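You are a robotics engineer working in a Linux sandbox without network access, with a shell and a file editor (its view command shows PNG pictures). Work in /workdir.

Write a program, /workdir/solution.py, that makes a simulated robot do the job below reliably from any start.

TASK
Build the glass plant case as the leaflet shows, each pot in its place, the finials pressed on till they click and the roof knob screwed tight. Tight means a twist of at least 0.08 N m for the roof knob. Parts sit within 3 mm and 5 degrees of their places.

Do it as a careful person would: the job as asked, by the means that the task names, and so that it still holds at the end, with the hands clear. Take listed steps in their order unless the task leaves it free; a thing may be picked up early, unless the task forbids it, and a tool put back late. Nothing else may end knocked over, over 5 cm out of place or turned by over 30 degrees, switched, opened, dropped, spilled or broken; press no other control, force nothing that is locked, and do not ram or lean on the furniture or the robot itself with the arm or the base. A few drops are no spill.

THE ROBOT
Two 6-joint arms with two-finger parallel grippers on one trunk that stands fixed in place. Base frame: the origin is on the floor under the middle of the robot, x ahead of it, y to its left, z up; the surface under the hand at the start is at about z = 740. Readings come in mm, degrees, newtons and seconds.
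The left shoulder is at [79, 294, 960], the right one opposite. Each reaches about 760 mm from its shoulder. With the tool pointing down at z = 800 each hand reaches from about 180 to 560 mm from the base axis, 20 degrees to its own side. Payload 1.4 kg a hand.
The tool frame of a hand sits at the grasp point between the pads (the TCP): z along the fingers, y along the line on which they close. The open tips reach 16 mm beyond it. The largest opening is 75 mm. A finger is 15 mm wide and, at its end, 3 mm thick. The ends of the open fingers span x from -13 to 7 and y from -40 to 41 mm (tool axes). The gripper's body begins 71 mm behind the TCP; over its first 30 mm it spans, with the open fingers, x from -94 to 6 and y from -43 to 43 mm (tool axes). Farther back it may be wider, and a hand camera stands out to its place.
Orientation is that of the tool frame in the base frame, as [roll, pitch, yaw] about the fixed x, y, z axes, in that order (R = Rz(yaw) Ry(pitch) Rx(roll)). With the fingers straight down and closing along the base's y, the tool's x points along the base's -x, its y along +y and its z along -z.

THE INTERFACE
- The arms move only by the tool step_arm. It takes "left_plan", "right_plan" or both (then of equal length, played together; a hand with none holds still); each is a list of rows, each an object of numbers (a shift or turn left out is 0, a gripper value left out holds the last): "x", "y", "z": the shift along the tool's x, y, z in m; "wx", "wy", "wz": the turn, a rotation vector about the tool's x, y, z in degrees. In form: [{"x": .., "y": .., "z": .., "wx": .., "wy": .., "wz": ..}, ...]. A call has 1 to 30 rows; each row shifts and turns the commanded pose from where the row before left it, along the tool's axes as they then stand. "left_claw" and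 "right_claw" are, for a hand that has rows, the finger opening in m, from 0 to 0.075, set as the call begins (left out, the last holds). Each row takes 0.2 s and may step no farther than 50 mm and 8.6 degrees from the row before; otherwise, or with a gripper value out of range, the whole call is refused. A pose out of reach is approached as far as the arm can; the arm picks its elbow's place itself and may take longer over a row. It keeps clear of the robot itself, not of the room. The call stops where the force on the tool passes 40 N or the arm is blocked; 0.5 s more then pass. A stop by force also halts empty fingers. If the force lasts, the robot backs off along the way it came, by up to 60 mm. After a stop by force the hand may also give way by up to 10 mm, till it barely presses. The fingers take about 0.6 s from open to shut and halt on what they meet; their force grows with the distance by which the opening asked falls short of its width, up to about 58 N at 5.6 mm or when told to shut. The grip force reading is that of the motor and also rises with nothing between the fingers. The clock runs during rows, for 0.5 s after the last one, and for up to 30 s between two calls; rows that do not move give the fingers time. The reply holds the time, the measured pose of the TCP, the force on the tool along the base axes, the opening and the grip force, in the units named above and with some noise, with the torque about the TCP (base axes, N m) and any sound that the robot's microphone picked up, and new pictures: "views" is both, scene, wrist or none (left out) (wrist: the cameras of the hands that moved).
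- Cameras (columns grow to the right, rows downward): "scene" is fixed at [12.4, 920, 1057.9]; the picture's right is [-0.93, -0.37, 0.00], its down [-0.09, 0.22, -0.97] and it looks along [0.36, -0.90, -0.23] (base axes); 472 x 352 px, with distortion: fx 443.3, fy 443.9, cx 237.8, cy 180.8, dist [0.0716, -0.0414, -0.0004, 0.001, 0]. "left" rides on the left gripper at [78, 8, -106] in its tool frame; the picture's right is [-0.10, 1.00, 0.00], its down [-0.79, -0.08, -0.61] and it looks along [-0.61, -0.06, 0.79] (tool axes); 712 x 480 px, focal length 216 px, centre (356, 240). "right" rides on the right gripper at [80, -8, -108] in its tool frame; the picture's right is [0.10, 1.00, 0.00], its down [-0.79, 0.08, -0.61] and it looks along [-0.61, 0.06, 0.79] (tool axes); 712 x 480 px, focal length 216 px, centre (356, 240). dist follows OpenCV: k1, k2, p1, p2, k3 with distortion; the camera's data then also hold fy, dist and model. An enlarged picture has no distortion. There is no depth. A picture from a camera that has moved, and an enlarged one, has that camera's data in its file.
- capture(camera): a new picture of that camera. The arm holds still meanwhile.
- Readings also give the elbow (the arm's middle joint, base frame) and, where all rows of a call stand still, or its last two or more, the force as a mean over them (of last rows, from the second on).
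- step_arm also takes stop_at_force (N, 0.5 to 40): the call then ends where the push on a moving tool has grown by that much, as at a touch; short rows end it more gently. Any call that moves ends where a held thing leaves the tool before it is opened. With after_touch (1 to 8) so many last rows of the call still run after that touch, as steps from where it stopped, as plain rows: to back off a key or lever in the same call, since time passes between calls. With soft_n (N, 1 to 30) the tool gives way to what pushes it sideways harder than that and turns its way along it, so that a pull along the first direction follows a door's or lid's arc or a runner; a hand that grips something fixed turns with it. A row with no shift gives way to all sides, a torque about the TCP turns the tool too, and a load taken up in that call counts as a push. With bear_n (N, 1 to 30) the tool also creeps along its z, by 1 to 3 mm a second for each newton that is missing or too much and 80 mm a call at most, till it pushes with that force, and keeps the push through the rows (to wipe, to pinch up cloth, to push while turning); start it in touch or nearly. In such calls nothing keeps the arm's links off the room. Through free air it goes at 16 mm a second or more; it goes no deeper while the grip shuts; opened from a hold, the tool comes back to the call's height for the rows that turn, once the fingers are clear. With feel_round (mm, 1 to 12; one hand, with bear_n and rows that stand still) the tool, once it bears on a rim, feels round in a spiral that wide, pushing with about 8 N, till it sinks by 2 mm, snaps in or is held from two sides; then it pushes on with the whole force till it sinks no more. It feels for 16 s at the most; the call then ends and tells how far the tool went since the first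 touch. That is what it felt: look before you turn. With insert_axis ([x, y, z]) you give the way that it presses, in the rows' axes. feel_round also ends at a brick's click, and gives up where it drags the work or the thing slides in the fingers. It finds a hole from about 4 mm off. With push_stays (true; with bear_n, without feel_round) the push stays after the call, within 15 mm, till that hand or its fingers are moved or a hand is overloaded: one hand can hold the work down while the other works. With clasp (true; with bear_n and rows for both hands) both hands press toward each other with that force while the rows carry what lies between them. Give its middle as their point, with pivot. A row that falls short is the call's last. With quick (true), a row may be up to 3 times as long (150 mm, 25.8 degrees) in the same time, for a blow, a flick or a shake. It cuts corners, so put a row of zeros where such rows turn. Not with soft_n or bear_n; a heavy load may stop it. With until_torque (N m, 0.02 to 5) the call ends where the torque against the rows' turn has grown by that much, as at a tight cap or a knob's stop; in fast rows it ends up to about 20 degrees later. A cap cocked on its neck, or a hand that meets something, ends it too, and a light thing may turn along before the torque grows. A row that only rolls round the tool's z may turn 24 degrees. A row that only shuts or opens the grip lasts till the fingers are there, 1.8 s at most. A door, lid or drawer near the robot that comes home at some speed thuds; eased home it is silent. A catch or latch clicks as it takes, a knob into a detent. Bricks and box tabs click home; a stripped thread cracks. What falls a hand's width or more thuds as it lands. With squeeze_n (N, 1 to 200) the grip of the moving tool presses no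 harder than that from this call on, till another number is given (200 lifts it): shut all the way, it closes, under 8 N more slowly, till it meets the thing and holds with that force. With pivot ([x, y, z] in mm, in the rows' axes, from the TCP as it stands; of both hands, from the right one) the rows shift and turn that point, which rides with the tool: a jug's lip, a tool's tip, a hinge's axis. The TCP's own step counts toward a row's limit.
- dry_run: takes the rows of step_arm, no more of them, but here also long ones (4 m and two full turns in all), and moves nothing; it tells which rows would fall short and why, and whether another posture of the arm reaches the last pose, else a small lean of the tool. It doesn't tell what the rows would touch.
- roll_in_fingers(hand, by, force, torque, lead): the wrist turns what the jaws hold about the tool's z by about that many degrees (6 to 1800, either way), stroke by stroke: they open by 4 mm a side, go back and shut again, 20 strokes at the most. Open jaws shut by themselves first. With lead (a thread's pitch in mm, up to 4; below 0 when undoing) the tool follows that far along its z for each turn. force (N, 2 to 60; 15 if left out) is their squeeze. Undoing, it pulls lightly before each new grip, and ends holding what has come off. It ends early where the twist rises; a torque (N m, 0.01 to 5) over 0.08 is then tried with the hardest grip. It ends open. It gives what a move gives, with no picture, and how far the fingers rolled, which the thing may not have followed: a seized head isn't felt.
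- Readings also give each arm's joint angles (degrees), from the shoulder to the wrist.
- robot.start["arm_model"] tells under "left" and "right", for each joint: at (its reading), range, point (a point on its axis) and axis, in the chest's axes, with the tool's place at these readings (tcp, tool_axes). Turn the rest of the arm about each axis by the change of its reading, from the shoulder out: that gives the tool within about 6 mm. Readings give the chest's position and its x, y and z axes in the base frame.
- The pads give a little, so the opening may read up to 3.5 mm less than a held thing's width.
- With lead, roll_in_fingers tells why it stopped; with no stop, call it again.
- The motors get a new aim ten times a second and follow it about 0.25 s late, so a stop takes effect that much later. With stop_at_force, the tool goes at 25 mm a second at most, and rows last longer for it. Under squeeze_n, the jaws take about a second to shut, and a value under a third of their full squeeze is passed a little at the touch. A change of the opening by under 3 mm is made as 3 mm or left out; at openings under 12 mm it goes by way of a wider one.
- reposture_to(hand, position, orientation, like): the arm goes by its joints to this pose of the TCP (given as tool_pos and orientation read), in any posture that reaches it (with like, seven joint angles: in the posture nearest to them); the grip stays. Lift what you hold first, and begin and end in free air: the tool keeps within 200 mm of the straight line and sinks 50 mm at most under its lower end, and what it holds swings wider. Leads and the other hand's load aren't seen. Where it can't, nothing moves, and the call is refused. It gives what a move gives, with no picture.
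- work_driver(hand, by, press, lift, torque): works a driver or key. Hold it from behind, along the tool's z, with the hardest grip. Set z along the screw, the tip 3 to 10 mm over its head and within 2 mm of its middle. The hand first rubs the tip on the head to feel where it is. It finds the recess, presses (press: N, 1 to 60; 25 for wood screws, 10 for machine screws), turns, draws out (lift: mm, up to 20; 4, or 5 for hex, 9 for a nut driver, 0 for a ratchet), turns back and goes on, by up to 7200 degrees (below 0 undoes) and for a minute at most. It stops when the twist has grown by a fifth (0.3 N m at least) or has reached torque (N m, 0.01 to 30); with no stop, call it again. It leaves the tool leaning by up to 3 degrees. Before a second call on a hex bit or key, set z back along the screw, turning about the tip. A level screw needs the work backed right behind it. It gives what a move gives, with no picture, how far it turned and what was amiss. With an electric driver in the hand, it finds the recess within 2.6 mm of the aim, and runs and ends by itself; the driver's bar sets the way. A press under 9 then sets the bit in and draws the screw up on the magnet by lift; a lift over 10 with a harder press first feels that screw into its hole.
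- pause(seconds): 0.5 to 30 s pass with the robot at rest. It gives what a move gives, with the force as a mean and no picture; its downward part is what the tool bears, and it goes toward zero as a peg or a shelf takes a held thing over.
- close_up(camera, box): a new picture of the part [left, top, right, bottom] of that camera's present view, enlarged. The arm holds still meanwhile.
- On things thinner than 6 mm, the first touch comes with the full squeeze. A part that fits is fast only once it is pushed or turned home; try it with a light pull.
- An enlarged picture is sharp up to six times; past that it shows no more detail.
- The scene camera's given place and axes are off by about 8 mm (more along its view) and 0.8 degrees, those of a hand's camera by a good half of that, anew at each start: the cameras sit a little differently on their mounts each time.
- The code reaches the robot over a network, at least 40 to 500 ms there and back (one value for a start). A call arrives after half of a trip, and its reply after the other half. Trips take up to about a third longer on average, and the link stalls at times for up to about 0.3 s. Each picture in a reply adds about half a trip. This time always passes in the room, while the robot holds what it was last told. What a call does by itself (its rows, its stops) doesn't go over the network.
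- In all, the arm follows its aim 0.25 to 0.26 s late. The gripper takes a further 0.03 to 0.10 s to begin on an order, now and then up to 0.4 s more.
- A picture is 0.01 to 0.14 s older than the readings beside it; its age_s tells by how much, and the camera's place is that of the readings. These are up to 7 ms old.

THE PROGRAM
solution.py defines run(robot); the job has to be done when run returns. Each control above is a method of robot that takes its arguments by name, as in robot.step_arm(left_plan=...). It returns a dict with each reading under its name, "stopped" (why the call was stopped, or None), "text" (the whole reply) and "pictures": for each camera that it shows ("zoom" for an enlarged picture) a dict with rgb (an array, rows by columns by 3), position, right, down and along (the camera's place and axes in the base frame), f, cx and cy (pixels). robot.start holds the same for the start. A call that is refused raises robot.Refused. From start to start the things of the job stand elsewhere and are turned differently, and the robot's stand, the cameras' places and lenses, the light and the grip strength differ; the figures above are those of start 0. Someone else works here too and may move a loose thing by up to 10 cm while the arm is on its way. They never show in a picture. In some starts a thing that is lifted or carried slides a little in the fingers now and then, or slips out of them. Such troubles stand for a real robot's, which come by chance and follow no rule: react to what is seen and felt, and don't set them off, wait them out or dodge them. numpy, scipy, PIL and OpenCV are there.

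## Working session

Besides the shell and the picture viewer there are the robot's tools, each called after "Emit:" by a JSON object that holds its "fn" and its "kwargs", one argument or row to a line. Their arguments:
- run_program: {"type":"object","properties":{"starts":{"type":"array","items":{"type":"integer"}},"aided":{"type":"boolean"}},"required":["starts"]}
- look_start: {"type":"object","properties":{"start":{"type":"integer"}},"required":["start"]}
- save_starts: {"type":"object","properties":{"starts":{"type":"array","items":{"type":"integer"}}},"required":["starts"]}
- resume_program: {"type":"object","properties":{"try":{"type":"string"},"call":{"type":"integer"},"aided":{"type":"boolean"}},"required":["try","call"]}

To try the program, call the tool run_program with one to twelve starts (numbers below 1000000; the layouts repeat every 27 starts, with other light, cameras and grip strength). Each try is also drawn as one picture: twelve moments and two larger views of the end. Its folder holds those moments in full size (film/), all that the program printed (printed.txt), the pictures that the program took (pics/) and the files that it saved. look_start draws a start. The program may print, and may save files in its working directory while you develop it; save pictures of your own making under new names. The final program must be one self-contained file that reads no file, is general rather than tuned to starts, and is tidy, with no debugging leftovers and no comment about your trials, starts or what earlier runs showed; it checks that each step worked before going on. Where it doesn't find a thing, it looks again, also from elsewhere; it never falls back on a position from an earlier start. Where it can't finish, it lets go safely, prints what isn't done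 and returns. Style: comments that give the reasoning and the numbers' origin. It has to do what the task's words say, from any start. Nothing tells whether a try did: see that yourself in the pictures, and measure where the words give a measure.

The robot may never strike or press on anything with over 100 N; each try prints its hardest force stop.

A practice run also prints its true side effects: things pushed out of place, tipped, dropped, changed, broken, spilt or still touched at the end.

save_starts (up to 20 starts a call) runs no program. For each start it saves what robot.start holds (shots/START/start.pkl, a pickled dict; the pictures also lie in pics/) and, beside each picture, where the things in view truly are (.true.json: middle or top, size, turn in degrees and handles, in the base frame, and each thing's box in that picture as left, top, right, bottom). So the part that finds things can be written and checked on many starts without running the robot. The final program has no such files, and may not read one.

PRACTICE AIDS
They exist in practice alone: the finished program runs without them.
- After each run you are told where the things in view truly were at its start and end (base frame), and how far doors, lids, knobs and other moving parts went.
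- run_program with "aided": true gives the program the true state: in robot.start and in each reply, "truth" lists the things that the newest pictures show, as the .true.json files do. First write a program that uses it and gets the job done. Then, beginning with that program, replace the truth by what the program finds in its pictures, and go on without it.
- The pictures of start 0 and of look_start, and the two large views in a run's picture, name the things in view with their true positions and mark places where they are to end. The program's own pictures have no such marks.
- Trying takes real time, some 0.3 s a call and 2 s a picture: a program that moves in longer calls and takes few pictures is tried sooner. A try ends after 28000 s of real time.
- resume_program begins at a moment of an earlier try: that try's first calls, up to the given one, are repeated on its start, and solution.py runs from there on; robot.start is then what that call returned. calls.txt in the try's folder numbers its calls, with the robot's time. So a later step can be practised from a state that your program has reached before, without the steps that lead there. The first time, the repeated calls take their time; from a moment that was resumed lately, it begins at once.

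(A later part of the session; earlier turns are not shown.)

```bash
cd /workdir && ls dev dev/src && wc -l dev/src/* && cat dev/src/00_head.py dev/src/10_geom.py dev/src/20_kin.py
```

```text
dev:
base.py
build.py
cal.pkl
err3.pkl
exp1.py
exp2.py
exp3.py
fit0.py
layouts.py
lib.py
m_cal.py
m_cal2.py
m_finger.py
m_parts.py
m_plat.py
m_plinth.py
m_small.py
meas.py
mont.py
ortho.py
parts0.py
showlog.py
src
t_cal.py
t_cal2.py
t_det.py
t_det2.py
t_first.py
t_kin.py
t_route.py
x1.py
x2.py
x3.py
x_err.py
xcommon.py

dev/src:
00_head.py
10_geom.py
20_kin.py
30_parts.py
40_vision.py
42_search.py
45_calib.py
50_arm.py
60_bench.py
65_survey.py
   11 dev/src/00_head.py
  224 dev/src/10_geom.py
  128 dev/src/20_kin.py
  166 dev/src/30_parts.py
  211 dev/src/40_vision.py
  109 dev/src/42_search.py
   59 dev/src/45_calib.py
  108 dev/src/50_arm.py
  153 dev/src/60_bench.py
   86 dev/src/65_survey.py
 1255 total
"""Builds the glass plant case as its leaflet shows."""

import copy
import functools
import itertools

import cv2
import numpy as np
from numpy.linalg import norm
from scipy.optimize import least_squares
from scipy.spatial.transform import Rotation


# ---------------------------------------------------------------------------------------------
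# Geometry. Lengths are in mm and angles in degrees. A pose is a 4 x 4 matrix, or a stack of them.
# ---------------------------------------------------------------------------------------------

X_AXIS, Y_AXIS, Z_AXIS = np.eye(3)


def shift(x=0.0, y=0.0, z=0.0):
    x, y, z = np.broadcast_arrays(x, y, z)
    T = np.tile(np.eye(4), x.shape + (1, 1))
    T[..., :3, 3] = np.stack([x, y, z], -1)
    return T


def turn(axis, degrees):
    """Rotation about a unit axis through the origin."""
    a = np.radians(np.asarray(degrees, float))[..., None, None]
    K = np.zeros((4, 4))
    K[:3, :3] = np.cross(np.eye(3), axis)
    return np.eye(4) + np.sin(a) * K + (1 - np.cos(a)) * (K @ K)


def flat_pose(x, y, z, yaw):
    return shift(x, y, z) @ turn(Z_AXIS, yaw)


def inverse(T):
    out = np.zeros_like(T)
    out[..., :3, :3] = np.swapaxes(T[..., :3, :3], -1, -2)
    out[..., :3, 3] = -(out[..., :3, :3] @ T[..., :3, 3:])[..., 0]
    out[..., 3, 3] = 1
    return out


def apply(T, points):
    return np.asarray(points, float) @ np.swapaxes(T[..., :3, :3], -1, -2) + T[..., None, :3, 3]


def place_of(T, point):
    return T[..., :3, :3] @ np.asarray(point, float) + T[..., :3, 3]


def from_vector(v):
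    """The pose for a shift v[:3] and a rotation vector v[3:]."""
    v = np.asarray(v, float)
    T = shift(v[..., 0], v[..., 1], v[..., 2])
    T[..., :3, :3] = Rotation.from_rotvec(np.radians(v[..., 3:])).as_matrix()
    return T


def to_vector(T):
    turned = np.degrees(Rotation.from_matrix(T[..., :3, :3]).as_rotvec())
    return np.concatenate([T[..., :3, 3], turned], -1)


def between(A, B, part):
    """The poses that lie the given parts of the straight way from A to B."""
    return A @ from_vector(np.multiply.outer(part, to_vector(inverse(A) @ B)))


def gap(A, B):
    """Distance and angle between two poses."""
    v = to_vector(inverse(A) @ B)
    return norm(v[..., :3], axis=-1), norm(v[..., 3:], axis=-1)


def raised(T, height):
    return shift(z=height) @ T


def yaw_of(T):
    return np.degrees(np.arctan2(T[..., 1, 0], T[..., 0, 0]))


def lean_of(T):
    return np.degrees(np.arccos(np.clip(T[..., 2, 2], -1, 1)))


def unit(v):
    v = np.asarray(v, float)
    return v / (norm(v, axis=-1, keepdims=True) + 1e-12)


def wrapped(degrees):
    return (degrees + 180) % 360 - 180


# A convex solid is a list of planes (nx, ny, nz, d) with n . p + d < 0 inside. All solids have
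# the same number of planes, padded by repeats, so that many can be tested at once.
PLANES = 10


def solid(planes):
    return np.resize(np.asarray(planes, float), (PLANES, 4))


def box(x0, x1, y0, y1, z0, z1):
    (x0, x1), (y0, y1), (z0, z1) = sorted((x0, x1)), sorted((y0, y1)), sorted((z0, z1))
    return solid([[-1, 0, 0, x0], [1, 0, 0, -x1], [0, -1, 0, y0], [0, 1, 0, -y1],
                  [0, 0, -1, z0], [0, 0, 1, -z1]])


def block(half_x, half_y, z0, z1, x=0.0, y=0.0):
    return box(x - half_x, x + half_x, y - half_y, y + half_y, z0, z1)


def walls(outer_x, outer_y, inner_x, inner_y, z0, z1):
    """The four sides of a rectangular ring."""
    return ([box(-outer_x, outer_x, s * inner_y, s * outer_y, z0, z1) for s in (1, -1)]
            + [box(s * inner_x, s * outer_x, -outer_y, outer_y, z0, z1) for s in (1, -1)])


def cone(r0, z0, r1, z1):
    """An eight-sided stand-in for a truncated cone about z, with its corners on the circles."""
    a = np.radians(np.arange(8) * 45.0)
    r0, r1 = r0 * np.cos(np.pi / 8), r1 * np.cos(np.pi / 8)
    slope = (r1 - r0) / (z1 - z0)
    sides = np.c_[np.cos(a), np.sin(a), np.full(8, -slope), np.full(8, slope * z0 - r0)]
    return solid(np.vstack([sides / np.hypot(1, slope), [0, 0, -1, z0], [0, 0, 1, -z1]]))


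def bar(a, b, half):
    """A square bar from point a to point b."""
    along = unit(np.subtract(b, a))
    side = unit(np.cross(along, Z_AXIS if abs(along[2]) < 0.9 else X_AXIS))
    T = shift(*a)
    T[:3, :3] = np.c_[side, np.cross(along, side), along]
    return block(half, half, 0, norm(np.subtract(b, a))) @ inverse(T)


def depth_outside(solids, points):
    """How far each point lies outside the nearest solid (a little less near corners)."""
    if len(solids) == 0:
        return np.full(points.shape[:-1], 1e3)
    flat = np.c_[points.reshape(-1, 3), np.ones(points.size // 3)].astype(np.float32)
    planes = np.swapaxes(solids, 0, 1).astype(np.float32)
    worst = planes[0] @ flat.T
    for plane in planes[1:]:
        np.maximum(worst, plane @ flat.T, out=worst)
    return worst.min(0).reshape(points.shape[:-1])


def hidden(solids, eye, points, grow):
    """Which points the solids, each grown by `grow`, hide from the eye."""
    out = np.zeros(len(points), bool)
    rays = (points - eye).T.astype(np.float32)
    batch = max(1, 20000 // max(len(points), 1))
    for first in range(0, len(solids), batch):
        planes = solids[first:first + batch].astype(np.float32)
        at_eye = (planes[..., :3] @ eye.astype(np.float32) + planes[..., 3] - grow)[..., None]
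        rate = planes[..., :3] @ rays
        crossing = -at_eye / np.where(np.abs(rate) < 1e-6, 1e-6, rate)
        enters = np.where(rate <= -1e-6, crossing, 0).max(1)
        leaves = np.where(rate > -1e-6, crossing, 1).min(1)
        out |= (enters < np.minimum(leaves, 1)).any(0)
    return out


# An edge is kept as sample points, each a row (x, y, z, and the edge's direction there).

def line(a, b, step=4.0):
    a, b = np.asarray(a, float), np.asarray(b, float)
    length = norm(b - a)
    count = max(2, int(round(length / step)))
    margin = min(0.15, 1.0 / length)  # corners are left out: their gradient has no one direction
    part = margin + (1 - 2 * margin) * (np.arange(count) + 0.5) / count
    return np.c_[a + part[:, None] * (b - a), np.tile(unit(b - a), (count, 1))]


def outline(corners, step=4.0):
    return np.vstack([line(a, b, step) for a, b in zip(corners, np.roll(corners, -1, 0))])


CORNERS = ((1, 1), (-1, 1), (-1, -1), (1, -1))


def rectangle(half_x, half_y, z, step=4.0, x=0.0, y=0.0):
    return outline([(x + a * half_x, y + b * half_y, z) for a, b in CORNERS], step)


def uprights(half_x, half_y, z0, z1, step=4.0):
    return np.vstack([line((a * half_x, b * half_y, z0), (a * half_x, b * half_y, z1), step)
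                      for a, b in CORNERS])


def circle(radius, z, count=24, x=0.0, y=0.0):
    a = np.arange(count) * 2 * np.pi / count
    c, s = np.cos(a), np.sin(a)
    return np.c_[x + radius * c, y + radius * s, np.full(count, z), -s, c, 0 * c]


class Turned:
    """A surface turned about z from the profile [(r, z), ...], whose outline depends on the eye."""

    def __init__(self, profile, step=1.5):
        points = np.array(profile, float)
        ways = unit(np.diff(points, axis=0))
        flanks = [line((*a, 0), (*b, 0), step) for a, b in zip(points, points[1:]) if a[1] != b[1]]
        self.flanks = np.vstack(flanks)[:, [0, 1, 3, 4]]
        rims = [(circle(r, z, max(8, round(5 * r / step))), [*before, *after])
                for (r, z), before, after in zip(points[1:], ways, ways[1:])]
        self.rims = np.vstack([np.zeros((0, 10))]
                              + [np.c_[rim, np.tile(sides, (len(rim), 1))] for rim, sides in rims])

    def outline(self, eye):
        """Edge samples where the line of sight grazes a flank, or a rim between a flank that
        faces the eye and one that faces away."""
        x, y, z = self.rims[:, :3].T
        outwards = (x * (eye[0] - x) + y * (eye[1] - y)) / np.hypot(x, y)
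        faces = self.rims[:, [7, 9]] * outwards[:, None] > self.rims[:, [6, 8]] * (eye[2] - z)[:, None]
        rows = [self.rims[faces[:, 0] != faces[:, 1], :6]]
        r, z, dr, dz = self.flanks.T
        cosine = (r + dr / dz * (eye[2] - z)) / max(np.hypot(eye[0], eye[1]), 1e-6)
        for side in (1, -1):
            a = np.arctan2(eye[1], eye[0]) + side * np.arccos(np.clip(cosine, -1, 1))
            c, s = np.cos(a), np.sin(a)
            rows.append(np.c_[r * c, r * s, z, dr * c, dr * s, dz][np.abs(cosine) < 0.97])
        return np.vstack(rows)


def moved_edges(T, edges):
    return np.c_[apply(T, edges[:, :3]), edges[:, 3:] @ T[:3, :3].T]


# ---------------------------------------------------------------------------------------------
# The arm's kinematics, and the difference between where it is read and where it is
# ---------------------------------------------------------------------------------------------

class Kinematics:
    """Joints 2 to 4 are parallel and the axes of 5 and 6 meet, so the inverse has a closed form."""

    HOME = np.array([0.0, 0.0, 0.0, 0.0, 90.0, 0.0])  # stretched straight up, facing ahead

    def __init__(self, model, chest):
        real = [i for i, axis in enumerate(model["axis"]) if norm(axis) > 0.5]
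        self.limits = np.array(model["range"])[real]
        self.zero = np.array(model["at"])[real]
        self.axes = unit(np.array(model["axis"])[real])
        self.points = np.array(model["point"])[real] + chest
        self.tool = shift(*np.add(model["tcp"], chest))
        self.tool[:3, :3] = Rotation.from_matrix(np.array(model["tool_axes"]).T).as_matrix()
        # Restate the model at HOME, where every axis lies along an axis of the base.
        links = self.links(self.HOME)
        self.axes = np.round([link[:3, :3] @ axis for link, axis in zip(links, self.axes)])
        self.points = np.array([place_of(link, p) for link, p in zip(links, self.points)])
        self.tool = links[-1] @ self.tool
        self.tool[:3, :3] = np.round(self.tool[:3, :3])
        self.zero = self.HOME
        self.base = self.points[0, :2]
        self.points[:, 1] = self.base[1]
        self.points[4:] = (self.points[5, 0], self.base[1], self.points[4, 2])

    def links(self, q):
        """How each link has moved from the model's posture."""
        q = np.asarray(q, float)
        out, T = [], np.eye(4)
        for i, (axis, point) in enumerate(zip(self.axes, self.points)):
            step = turn(axis, q[..., i] - self.zero[i])
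            step[..., :3, 3] = point - step[..., :3, :3] @ point
            T = T @ step
            out.append(T)
        return out

    def forward(self, q):
        return self.links(q)[-1] @ self.tool

    def joints_for(self, T):
        """Joint angles for tool poses, elbow up. Out of reach, the elbow's angle falls below
        its straight value, which `slack` then reports."""
        shoulder, elbow, fourth, wrist = self.points[1:5]
        moved = T @ inverse(self.tool)
        centre = place_of(moved, wrist)
        out_x, out_y = centre[..., 0] - self.base[0], centre[..., 1] - self.base[1]
        heading = np.degrees(np.arctan2(out_y, out_x))
        R = turn(Z_AXIS, -heading) @ moved  # = Ry(pitch) Rx(side) Rz(roll)
        pitch = np.arctan2(R[..., 0, 2], R[..., 2, 2]) % (2 * np.pi)
        side = -np.degrees(np.arcsin(np.clip(R[..., 1, 2], -1, 1)))
        roll = np.degrees(np.arctan2(R[..., 1, 0], R[..., 1, 1]))
        hand_x, _, hand_z = wrist - fourth
        far = (np.hypot(out_x, out_y) + self.base[0] - shoulder[0]
               - hand_x * np.cos(pitch) - hand_z * np.sin(pitch))
        high = centre[..., 2] - shoulder[2] + hand_x * np.sin(pitch) - hand_z * np.cos(pitch)
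        upper, lower = elbow - shoulder, fourth - elbow
        a, b = norm(upper), norm(lower)
        cosine = (far ** 2 + high ** 2 - a * a - b * b) / (2 * a * b)
        bend = np.arccos(np.clip(cosine, -1, 1))
        q2 = np.arctan2(far, high) - np.arctan2(b * np.sin(bend), a + b * np.cos(bend))
        q3 = bend - np.arctan2(lower[0], lower[2]) - np.maximum(cosine - 1, 0)
        return np.stack([heading * self.axes[0, 2], np.degrees(q2), np.degrees(q3),
                         np.degrees(pitch - q2 - q3), self.HOME[4] + side * self.axes[4, 0],
                         roll * self.axes[5, 2]], -1)

    def slack(self, q):
        """Degrees left to the nearest limit. The elbow is straight at 14, where the arm can no
        longer move outwards, so its limit is taken at 24."""
        low = np.maximum(self.limits[:, 0], [-180, -180, 24, -180, -180, -180])
        return np.minimum(q - low, self.limits[:, 1] - q).min(-1)

    def gravity(self, q, load):
        """Rough torques (N m) on the joints from the arm's weight and a load (kg) at the TCP.
        Only their pattern matters: the give per N m is fitted."""
        links = self.links(q)
        p, tool = self.points, self.tool
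        masses = [(1, 1.4, (p[1] + p[2]) / 2), (2, 1.0, (p[2] + p[3]) / 2), (3, 0.45, p[3]),
                  (4, 0.4, p[4]), (5, 0.7, place_of(tool, (-40, 0, -90))), (5, load, tool[:3, 3])]
        torques = np.zeros(np.shape(q))
        for j in range(1, 6):
            axis, pivot = links[j][..., :3, :3] @ self.axes[j], place_of(links[j], p[j])
            for link, mass, centre in masses:
                if link >= j:
                    lever = place_of(links[link], centre) - pivot
                    turning = lever[..., 0] * axis[..., 1] - lever[..., 1] * axis[..., 0]
                    torques[..., j] += np.multiply(mass, 9.81e-3) * turning
        return torques


class ArmModel:
    """True joint angle = reading + offset + give x gravity torque + play on gravity's side.
    The arm's foot and the hand camera's mount are each a little off as well."""

    OFFSET, GIVE, PLAY, FOOT, MOUNT = (slice(i, i + 6) for i in range(0, 30, 6))
    # What is expected before anything is seen: the brief's "2 to 6 degrees" shared among the
    # joints, and its 5 mm and half a degree for the camera.
    SPREAD = np.array([3, 3, 3, 3, 3, 3] + [0.01, 0.06, 0.1, 0.5, 0.6, 0.6]
                      + [0.01, 0.01, 0.01, 0.15, 0.15, 0.01] + [5, 5, 5, 0.8, 0.8, 0.5]
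                      + [4, 4, 7, 0.4, 0.4, 0.4])

    def __init__(self, kinematics, mount):
        self.kin = kinematics
        self.given_mount = mount
        self.errors = np.zeros(len(self.SPREAD))

    def mount(self):
        return self.given_mount @ from_vector(self.errors[self.MOUNT])

    def foot(self):
        centre = shift(*self.kin.points[1])
        return centre @ from_vector(self.errors[self.FOOT]) @ inverse(centre)

    def joint_errors(self, q, load):
        torque, e = self.kin.gravity(q, load), self.errors
        return e[self.OFFSET] + e[self.GIVE] * torque + e[self.PLAY] * np.tanh(torque / 0.1)

    def true_pose(self, q, load=0.0):
        return self.foot() @ self.kin.forward(q + self.joint_errors(q, load))

    def joints_for(self, T, load=0.0):
        """The joint readings at which the tool truly has the pose T."""
        true = self.kin.joints_for(inverse(self.foot()) @ T)
        return true - self.joint_errors(true - self.errors[self.OFFSET], load)
```

```bash
cd /workdir && cat dev/src/30_parts.py dev/src/40_vision.py
```

```text
# ---------------------------------------------------------------------------------------------
# The parts and the hand. Sizes were measured in close-up pictures. A part's origin is the middle
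# of its foot, with z up and x along its long side.
# ---------------------------------------------------------------------------------------------

TABLE = 740.0


class Shape:
    """Edges to see a thing by, and solids to keep clear of; `opaque` are those that hide edges."""

    def __init__(self, edges, solids, turned=None, opaque=None):
        self.edges = np.vstack([np.zeros((0, 6)), *edges])
        self.solids = np.array(solids)
        self.opaque = self.solids if opaque is None else np.reshape(opaque, (-1, PLANES, 4))
        self.turned = turned
        points = np.vstack([self.edges[:, :3], turned.rims[:, :3]]) if turned else self.edges[:, :3]
        self.middle = (points.min(0) + points.max(0)) / 2
        self.radius = norm(points - self.middle, axis=1).max()
        self.hull = points[np.unique((points / 8).round(), axis=0, return_index=True)[1]]

    def edges_from(self, eye):
        """The edges that face the eye. The solids are shrunk, since the edges lie on them."""
        edges = np.vstack([self.edges, self.turned.outline(eye)]) if self.turned else self.edges
        return edges[~hidden(self.opaque, eye, edges[:, :3], -0.12)]


def slab_edges(half_x, half_y, z0, z1):
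    return [rectangle(half_x, half_y, z1), rectangle(half_x, half_y, z0, 8),
            uprights(half_x, half_y, z0, z1)]


SOCKETS = [(80 * a, 55 * b) for a, b in CORNERS]
GRID_HOLES = [(36 * a, 22 * b) for a, b in CORNERS]


def plinth_shape():
    edges = slab_edges(98, 73, 0, 24) + [rectangle(71.2, 46.1, 24), rectangle(71.2, 46.1, 6, 7)]
    edges += [rectangle(6.26, 6.26, 24, 2.5, x, y) for x, y in SOCKETS]
    return Shape(edges, walls(98, 73, 71.2, 46.1, 0, 24) + [block(98, 73, 0, 6)])


def grid_shape():
    edges = [rectangle(69.5, 44.5, 14), rectangle(69.5, 44.5, 11, 10), rectangle(2.8, 16, 36, 3),
             uprights(2.8, 16, 14, 36)] + [circle(17, 14, 24, x, y) for x, y in GRID_HOLES]
    return Shape(edges, [block(69.5, 44.5, 11, 14), block(2.8, 16, 14, 36)])


def pot_shape():
    body = [cone(12.5, 0, 17, 29), cone(19, 29, 19, 38)]
    return Shape([circle(19, 38, 40), circle(16, 38, 24)], body + [cone(15, 38, 15, 66)],
                 Turned([(0, 0), (12.5, 0), (17, 29), (19, 29), (19, 38)], 3),
                 opaque=body + [cone(11, 46, 11, 62)])


def post_shape():
    edges = [uprights(8, 8, 17, 127), uprights(6, 6, 2, 17, 3), rectangle(6, 6, 0, 3)]
    opaque = [block(4, 4, 17, 127), block(6, 6, 0, 17), cone(2.95, 127, 2.95, 145)]
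    for a, b in CORNERS:
        edges += [line((8 * a, 1.95 * b, 17), (8 * a, 1.95 * b, 120), 8),
                  line((1.95 * a, 8 * b, 17), (1.95 * a, 8 * b, 120), 8),
                  rectangle(2.3, 2.3, 127, 1.5, 5.7 * a, 5.7 * b),
                  line((8 * a, 1.95 * b, 17), (8 * a, 8 * b, 17), 1.5),
                  line((1.95 * a, 8 * b, 17), (8 * a, 8 * b, 17), 1.5)]
        opaque += [box(1.95 * a, 8 * a, 1.95 * b, 8 * b, 17, 120),
                   box(3.4 * a, 8 * a, 3.4 * b, 8 * b, 120, 127)]
    return Shape(edges, [block(8, 8, 0, 127), block(3, 3, 127, 148)],
                 Turned([(2.95, 127), (2.95, 145), (1.2, 148), (0, 148)]), opaque)


def pane_shape(half):
    inner = half - 4.5  # the glass has a red-brown border
    edges = [rectangle(half, 1.5, 108, 3), rectangle(half, 1.5, 0, 6), uprights(half, 1.5, 0, 108),
             uprights(inner, 1.5, 4.5, 103.5, 6)]
    edges += [line((-inner, y, z), (inner, y, z), 6) for y in (1.5, -1.5) for z in (4.5, 103.5)]
    border = [block(half, 1.5, 103.5, 108), block(half, 1.5, 0, 4.5)]
    border += [box(s * half, s * inner, -1.5, 1.5, 0, 108) for s in (1, -1)]
    return Shape(edges, [block(half, 1.5, 0, 108)], opaque=border)


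def frame_shape():
    edges = slab_edges(92, 67, 0, 10) + [rectangle(67.9, 42.9, 10), rectangle(67.9, 42.9, 0, 8)]
    return Shape(edges + [circle(3.5, 10, 12, x, y) for x, y in SOCKETS],
                 walls(92, 67, 67.9, 42.9, 0, 10))


def roof_shape():
    edges = [rectangle(72, 47, 9), rectangle(72, 47, 6, 8), rectangle(63, 38, 9),
             rectangle(10, 10, 61, 2), uprights(10, 10, 47, 61, 2)]
    rim, hub = walls(72, 47, 63, 38, 6, 9), block(10, 10, 45, 61)
    ribs = [bar((64 * a, 39 * b, 9), (8 * a, 8 * b, 47), 1.5) for a, b in CORNERS]
    slopes = np.array([[38, 0, 56, -3090], [-38, 0, 56, -3090], [0, 38, 31, -1870], [0, -38, 31, -1870],
                       [0, 0, -1, 0], [0, 0, 1, -47], [1, 0, 0, -72], [-1, 0, 0, -72],
                       [0, 1, 0, -47], [0, -1, 0, -47]], float)
    glass = solid(slopes / norm(slopes[:, :3], axis=1, keepdims=True))
    return Shape(edges, [block(72, 47, 6, 9), glass, hub, block(3, 3, 61, 71)],
                 Turned([(2.9, 61), (2.9, 70), (1.9, 71), (0, 71)]), rim + ribs + [hub])


def turned_shape(profile):
    solids = [cone(*a, *b) for a, b in zip(profile, profile[1:]) if a[1] < b[1]]
    return Shape([], solids, Turned([(0, 0), *profile, (0, profile[-1][1])], 1.0))


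def holder_shape(half_x, half_y, height):
    return Shape(slab_edges(half_x, half_y, 0, height), [block(half_x, half_y, 0, height)])


def easel_shape():
    """The leaflet's board, which leans back by 30 degrees."""
    edges = [line((0, -210, 3), (0, 210, 3), 14)] + [line((0, y, 3), (75, y, 133)) for y in (210, -210)]
    body = solid([[-0.866, 0, 0.5, -1.5], [0, 1, 0, -210], [0, -1, 0, -210], [0, 0, 1, -265],
                  [1, 0, 0, -190], [0, 0, -1, 0]])
    return Shape(edges, [body])


PLINTH, GRID, POT, POST = plinth_shape(), grid_shape(), pot_shape(), post_shape()
LONG_PANE, SHORT_PANE = pane_shape(75.5), pane_shape(50.5)
FRAME, ROOF = frame_shape(), roof_shape()
FINIAL = turned_shape([(7.2, 0), (7.2, 13), (3.4, 16.8), (6.2, 20.2), (6, 21.8), (0.6, 29)])
KNOB = turned_shape([(7, 0), (7, 9.7), (13, 13.2), (13, 22.5), (11.5, 24.6), (1, 29.4)])
STAND, RACK, EASEL = holder_shape(90, 30, 22), holder_shape(87, 71, 22), easel_shape()

# Cross-sections of a finger from its tip back: z, x of its back, thickness. Its front is at x = 6.3.
FINGER = np.array([(15.5, -6, 2.8), (-12, -28, 7.6), (-42, -58, 20), (-62, -90, 30), (-73, -90, 30)])


def finger_shape(width):
    """The fingers' edges that the hand's own camera sees, in the tool frame."""
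    edges = np.vstack([line((6.2, 2.66, 14.7), (6.2, 7.52, -12.2), 1.7),
                       line((6.2, 7.52, -12.2), (6.2, 20.06, -42), 2.5),
                       line((6.2, 0.05, 14.7), (-5.8, 0.05, 15), 1.3),
                       line((-5.8, 0.05, 15), (-28, 0.38, -12), 2.5),
                       line((6.2, 0.3, 14.7), (6.2, 2.6, 14.7), 0.7)])
    edges[:, 1] += width / 2
    return Shape([edges, edges * [1, -1, 1, 1, -1, 1]], [], opaque=[])


def hand_solids(width):
    """What the hand hides from its own camera."""
    solids = [box(-94, 8, -50, 50, -101, -71), block(30, 30, -200, -100, x=-44)]
    for (z0, x0, u0), (z1, x1, u1) in zip(FINGER, FINGER[1:]):
        back, thick = (x1 - x0) / (z1 - z0), (u1 - u0) / (z1 - z0)
        for s in (1, -1):
            planes = np.array([[1, 0, 0, -6.3], [-1, 0, back, x0 - back * z0], [0, -s, 0, width / 2],
                               [0, s, -thick, thick * z0 - u0 - width / 2], [0, 0, 1, -z0], [0, 0, -1, z1]])
            solids.append(solid(planes / norm(planes[:, :3], axis=1, keepdims=True)))
    return np.array(solids)


@functools.cache
def hand_spheres(width, camera):
    """Rows (x, y, z, radius) that fill the fingers, the gripper's body, the wrist and the camera."""
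    rows, z = [], 14.0
    while z > -70:
        back, thick = (np.interp(-z, -FINGER[:, 0], FINGER[:, k]) for k in (1, 2))
        r = thick / 2
        for x in np.linspace(6.3 - r, back + r, int((6.3 - back) / max(1.5 * r, 3)) + 1):
            rows += [(x, s * (width / 2 + r), z, r) for s in (1, -1)]
        z -= max(1.4 * r, 3)
    rows += [(x, y, -86, 16) for x in np.linspace(-80, -8, 5) for y in np.linspace(-40, 40, 5)]
    rows += [(-44, 0, z, 36) for z in (-120, -150, -180)] + [(-85, 0, -135, 25)]
    rows += [(camera[0] + 10, camera[1], camera[2] - 12, 24)] + [(x, camera[1], -125, 10) for x in (0, 18, 36, 54)]
    return np.array(rows)


# ---------------------------------------------------------------------------------------------
# Seeing: a part is found by laying its edges on the edges of a picture
# ---------------------------------------------------------------------------------------------

DIRECTIONS = 8  # edge directions told apart in the coarse search


class View:
    """One picture, with the camera's pose and the solids that may stand in its way."""

    def __init__(self, picture, pose, blockers=()):
        self.rgb = picture["rgb"]
        self.f = picture["f"]
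        self.centre = np.array([picture["cx"], picture["cy"]]) - 0.5  # pixel 0 spans 0 to 1
        self.size = np.array(self.rgb.shape[1::-1])
        self.pose, self.eye = pose, pose[:3, 3]
        self.blockers = np.reshape(blockers, (-1, PLANES, 4))
        # The root evens out the contrast between dark and light parts.
        smooth = cv2.GaussianBlur(16 * np.sqrt(self.rgb.astype(np.float32) + 8), (0, 0), 0.9)
        self.dx = cv2.Sobel(smooth, -1, 1, 0, scale=0.125)
        self.dy = cv2.Sobel(smooth, -1, 0, 1, scale=0.125)
        # Most pixels show no edge, so the median gradient is the camera's grain.
        grain = np.median(np.sqrt((self.dx[::4, ::4] ** 2 + self.dy[::4, ::4] ** 2).sum(-1)))
        self.faint = max(2.2 * grain, 1.5)
        self.distances = self.distance_maps()

    def distance_maps(self):
        """For each direction, the pixels to the nearest edge that runs about that way."""
        dx, dy = (np.int16(8 * d) for d in (self.dx, self.dy))
        is_edge = cv2.Canny(dx, dy, 8 * self.faint, 14 * self.faint, L2gradient=True) > 0
        rows, columns = np.nonzero(is_edge)
        gx, gy = self.dx[rows, columns], self.dy[rows, columns]
        angle = 0.5 * np.arctan2(2 * (gx * gy).sum(1), (gx * gx - gy * gy).sum(1)) + np.pi / 2
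        maps = []
        for k in range(DIRECTIONS):
            off = (angle / np.pi * DIRECTIONS - k + DIRECTIONS / 2) % DIRECTIONS
            near = np.abs(off - DIRECTIONS / 2) < 0.95
            image = np.ones(is_edge.shape, np.uint8)
            image[rows[near], columns[near]] = 0
            maps.append(cv2.distanceTransform(image, cv2.DIST_L2, 3))
        return np.minimum(maps, 1e3).astype(np.float16)

    def behind(self, solids):
        """The same view, with more that may stand in its way."""
        other = copy.copy(self)
        other.blockers = np.concatenate([self.blockers, solids])
        return other

    def pixels(self, points):
        """Pixels of points in the camera's frame."""
        return points[..., :2] / np.maximum(points[..., 2:], 1e-3) * self.f + self.centre

    def inside(self, pixels, border=3):
        return ((pixels > border) & (pixels < self.size - 1 - border)).all(-1)

    def shows(self, points):
        """Which points are in the picture and not hidden. The blockers are grown a little, since
        they are only known to a millimetre or so."""
        local = apply(inverse(self.pose), points)
        shown = self.inside(self.pixels(local)) & (local[:, 2] > 20)
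        shown[shown] = ~hidden(self.blockers, self.eye, points[shown], 0.8)
        return shown

    def colours(self, points):
        """The shares of red, green and blue at those of the points that the picture shows."""
        shown = self.shows(points)
        columns, rows = self.pixels(apply(inverse(self.pose), points[shown])).round().astype(int).T
        rgb = self.rgb[rows, columns] + 6.0  # so that black counts as grey
        return shown, rgb / rgb.sum(1, keepdims=True)

    def trace(self, T, edges):
        """Camera coordinates, pixels and picture directions of the edges of a part at T."""
        seen_from = inverse(self.pose) @ T
        points = apply(seen_from, edges[:, :3])
        along = edges[:, 3:] @ np.swapaxes(seen_from[..., :3, :3], -1, -2)
        across = along[..., :2] * points[..., 2:] - points[..., :2] * along[..., 2:]
        return points, self.pixels(points), across

    def edge_distance(self, pixels, directions):
        angle = np.arctan2(directions[..., 1], directions[..., 0])
        k = np.round(angle / np.pi * DIRECTIONS).astype(int) % DIRECTIONS
        at = np.clip(pixels + 0.5, 0, self.size - 1).astype(int)
        return self.distances[k, at[..., 1], at[..., 0]].astype(np.float32)

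    def edge_offsets(self, pixels, normals, reach):
        """For each sample, the sub-pixel way along its normal to the likeliest edge, and whether
        there is one."""
        steps = np.arange(-reach - 1, reach + 1.1, 0.5)
        at = (pixels[:, None] + steps[:, None] * normals[:, None]).astype(np.float32)
        dx, dy = (cv2.remap(d, at, None, cv2.INTER_CUBIC) for d in (self.dx, self.dy))
        nx, ny = normals[:, 0, None, None], normals[:, 1, None, None]
        across, along = norm(dx * nx + dy * ny, axis=2), norm(dx * ny - dy * nx, axis=2)
        before, here, after = across[:, :-2], across[:, 1:-1], across[:, 2:]
        peak = (here >= before) & (here > after) & (here > self.faint) & (here > 1.7 * along[:, 1:-1])
        liking = peak * here / (here + 3 * self.faint) * np.exp(-1.5 * (steps[1:-1] / reach) ** 2)
        row, best = np.arange(len(pixels)), liking.argmax(1)
        a, b, c = before[row, best], here[row, best], after[row, best]
        return steps[best + 1] + 0.25 * (a - c) / np.minimum(a - 2 * b + c, -1e-6), peak[row, best]


def visible_edges(shape, T, view):
    """The edge samples of a shape at T which this view should show."""
    edges = shape.edges_from(place_of(inverse(T), view.eye))
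    points, _, across = view.trace(T, edges)
    edges = edges[norm(across, axis=1) > 0.2 * points[:, 2]]  # not those seen end on
    return edges[view.shows(apply(T, edges[:, :3]))]


def doubt_about(T, frame, spreads):
    """Columns of small motions of the pose T, in its own axes, for independent shifts along and
    turns about the axes of another frame."""
    relative = inverse(T) @ frame
    R, p = relative[:3, :3], relative[:3, 3]
    columns = np.zeros((6, 6))
    columns[:3, :3] = columns[3:, 3:] = R
    columns[:3, 3:] = np.radians(np.cross(p, R.T).T)
    return columns * spreads


def support(view, poses, edges, slack):
    """For each pose, the share of the samples that have an edge within about `slack` mm."""
    points, pixels, across = view.trace(poses, edges)
    allowed = np.maximum(slack * view.f / np.maximum(points[..., 2], 20), 1.8)
    near = np.maximum(1 - (view.edge_distance(pixels, across) / allowed) ** 2, 0)
    return np.where(view.inside(pixels) & (points[..., 2] > 20), near, 0.2).mean(-1)


def thinned(rows, count):
    return rows[np.linspace(0, len(rows) - 1, min(count, len(rows))).astype(int)]


def edge_slopes(view, T, edges):
    """Pixels and normals of edge samples, and how a small motion of T moves them along the normal."""
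    points, pixels, across = view.trace(T, edges)
    normals = unit(np.c_[-across[:, 1], across[:, 0]])
    pull = np.c_[normals, -(normals * points[:, :2]).sum(1) / points[:, 2]] * view.f / points[:, 2:]
    pull = pull @ view.pose[:3, :3].T @ T[:3, :3]
    return pixels, normals, np.c_[pull, np.radians(np.cross(edges[:, :3], pull))]


def settle_roughly(shape, guess, root, views):
    """Random search with a shrinking tolerance, so that no nearby wrong edge holds the fit.
    A pose is guess @ from_vector(root @ u), with u of unit spread. Gives the best few u."""
    sets = [(view, thinned(visible_edges(shape, guess, view), 110)) for view in views]
    sets = [(view, edges) for view, edges in sets if len(edges) > 5]
    if not sets:
        return np.zeros((1, 6))
    moves = np.vstack([edge_slopes(view, guess, edges)[2] @ root * view.trace(guess, edges)[0][:, 2:]
                       / view.f for view, edges in sets])  # mm per unit of u
    stiffness = moves.T @ moves / len(moves)
    slack = max(0.6 * np.sqrt(np.trace(stiffness)), 0.6)
    rng = np.random.default_rng(0)
    u = np.vstack([np.zeros(6), 1.2 * rng.standard_normal((900, 6))])
    while True:
        poses = guess @ from_vector(u @ root.T)
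        score = sum(len(edges) * support(view, poses, edges, slack) for view, edges in sets)
        u = u[np.argsort(0.004 * (u ** 2).sum(1) - score / len(moves))]
        if slack <= 0.6:
            return u[:1]
        slack = max(0.55 * slack, 0.6)
        step = np.linalg.cholesky(np.linalg.inv(8 * stiffness / slack ** 2 + 3 * np.eye(6)))
        u = np.vstack([u[:25], np.repeat(u[:25], 16, 0) + rng.standard_normal((400, 6)) @ step.T])


class Fit:
    """A fitted pose. `share` of the visible edge samples (`count` of them) lie on picture edges;
    `information` is what the pictures alone tell about the pose, `spread` what doubt is left."""

    def __init__(self, pose, share=0.0, count=0, information=None, spread=None, surprise=0.0):
        self.pose, self.share, self.count = pose, share, count
        self.information, self.spread, self.surprise = information, spread, surprise

    def good(self, share=0.5, count=25):
        return self.share >= share and self.count >= count and self.surprise < 5


def fit_pose(shape, guess, doubt, views, rough=True):
    """The pose near `guess` at which the shape's edges lie best on the views' edges. The columns
    of `doubt` say how the guess may be wrong."""
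    root = np.linalg.cholesky(doubt @ doubt.T + 1e-6 * np.eye(6))
    u = settle_roughly(shape, guess, root, views)[0] if rough else np.zeros(6)
    for reach in (5, 3.5, 2.5, 2):
        T = guess @ from_vector(root @ u)
        matches, total = [], 0
        for view in views:
            edges = visible_edges(shape, T, view)
            if len(edges):
                pixels, normals, _ = edge_slopes(view, T, edges)
                offsets, found = view.edge_offsets(pixels, normals, reach)
                matches.append((view, edges[found], (pixels + offsets[:, None] * normals)[found]))
                total += len(edges)
        if sum(len(edges) for _, edges, _ in matches) < 6:
            return Fit(guess)
        for _ in range(3):
            T = guess @ from_vector(root @ u)
            misses, slopes = [], []
            for view, edges, targets in matches:
                pixels, normals, slope = edge_slopes(view, T, edges)
                misses.append(((pixels - targets) * normals).sum(1))
                slopes.append(slope)
            miss, slope = np.concatenate(misses), np.vstack(slopes)
            # Neighbouring samples err together, so each counts as good to only 1.2 pixels.
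            weight = 1 / (1 + (miss / (0.3 * reach)) ** 2) / 1.2 ** 2
            information = slope.T @ (slope * weight[:, None])
            stiffness = root.T @ information @ root + np.eye(6)
            u = u - np.linalg.solve(stiffness, root.T @ slope.T @ (weight * miss) + u)
    count = int((np.abs(miss) < 1.1).sum())
    spread = np.sqrt(np.diag(root @ np.linalg.inv(stiffness) @ root.T))
    return Fit(guess @ from_vector(root @ u), count / total, count, information, spread, norm(u))
```

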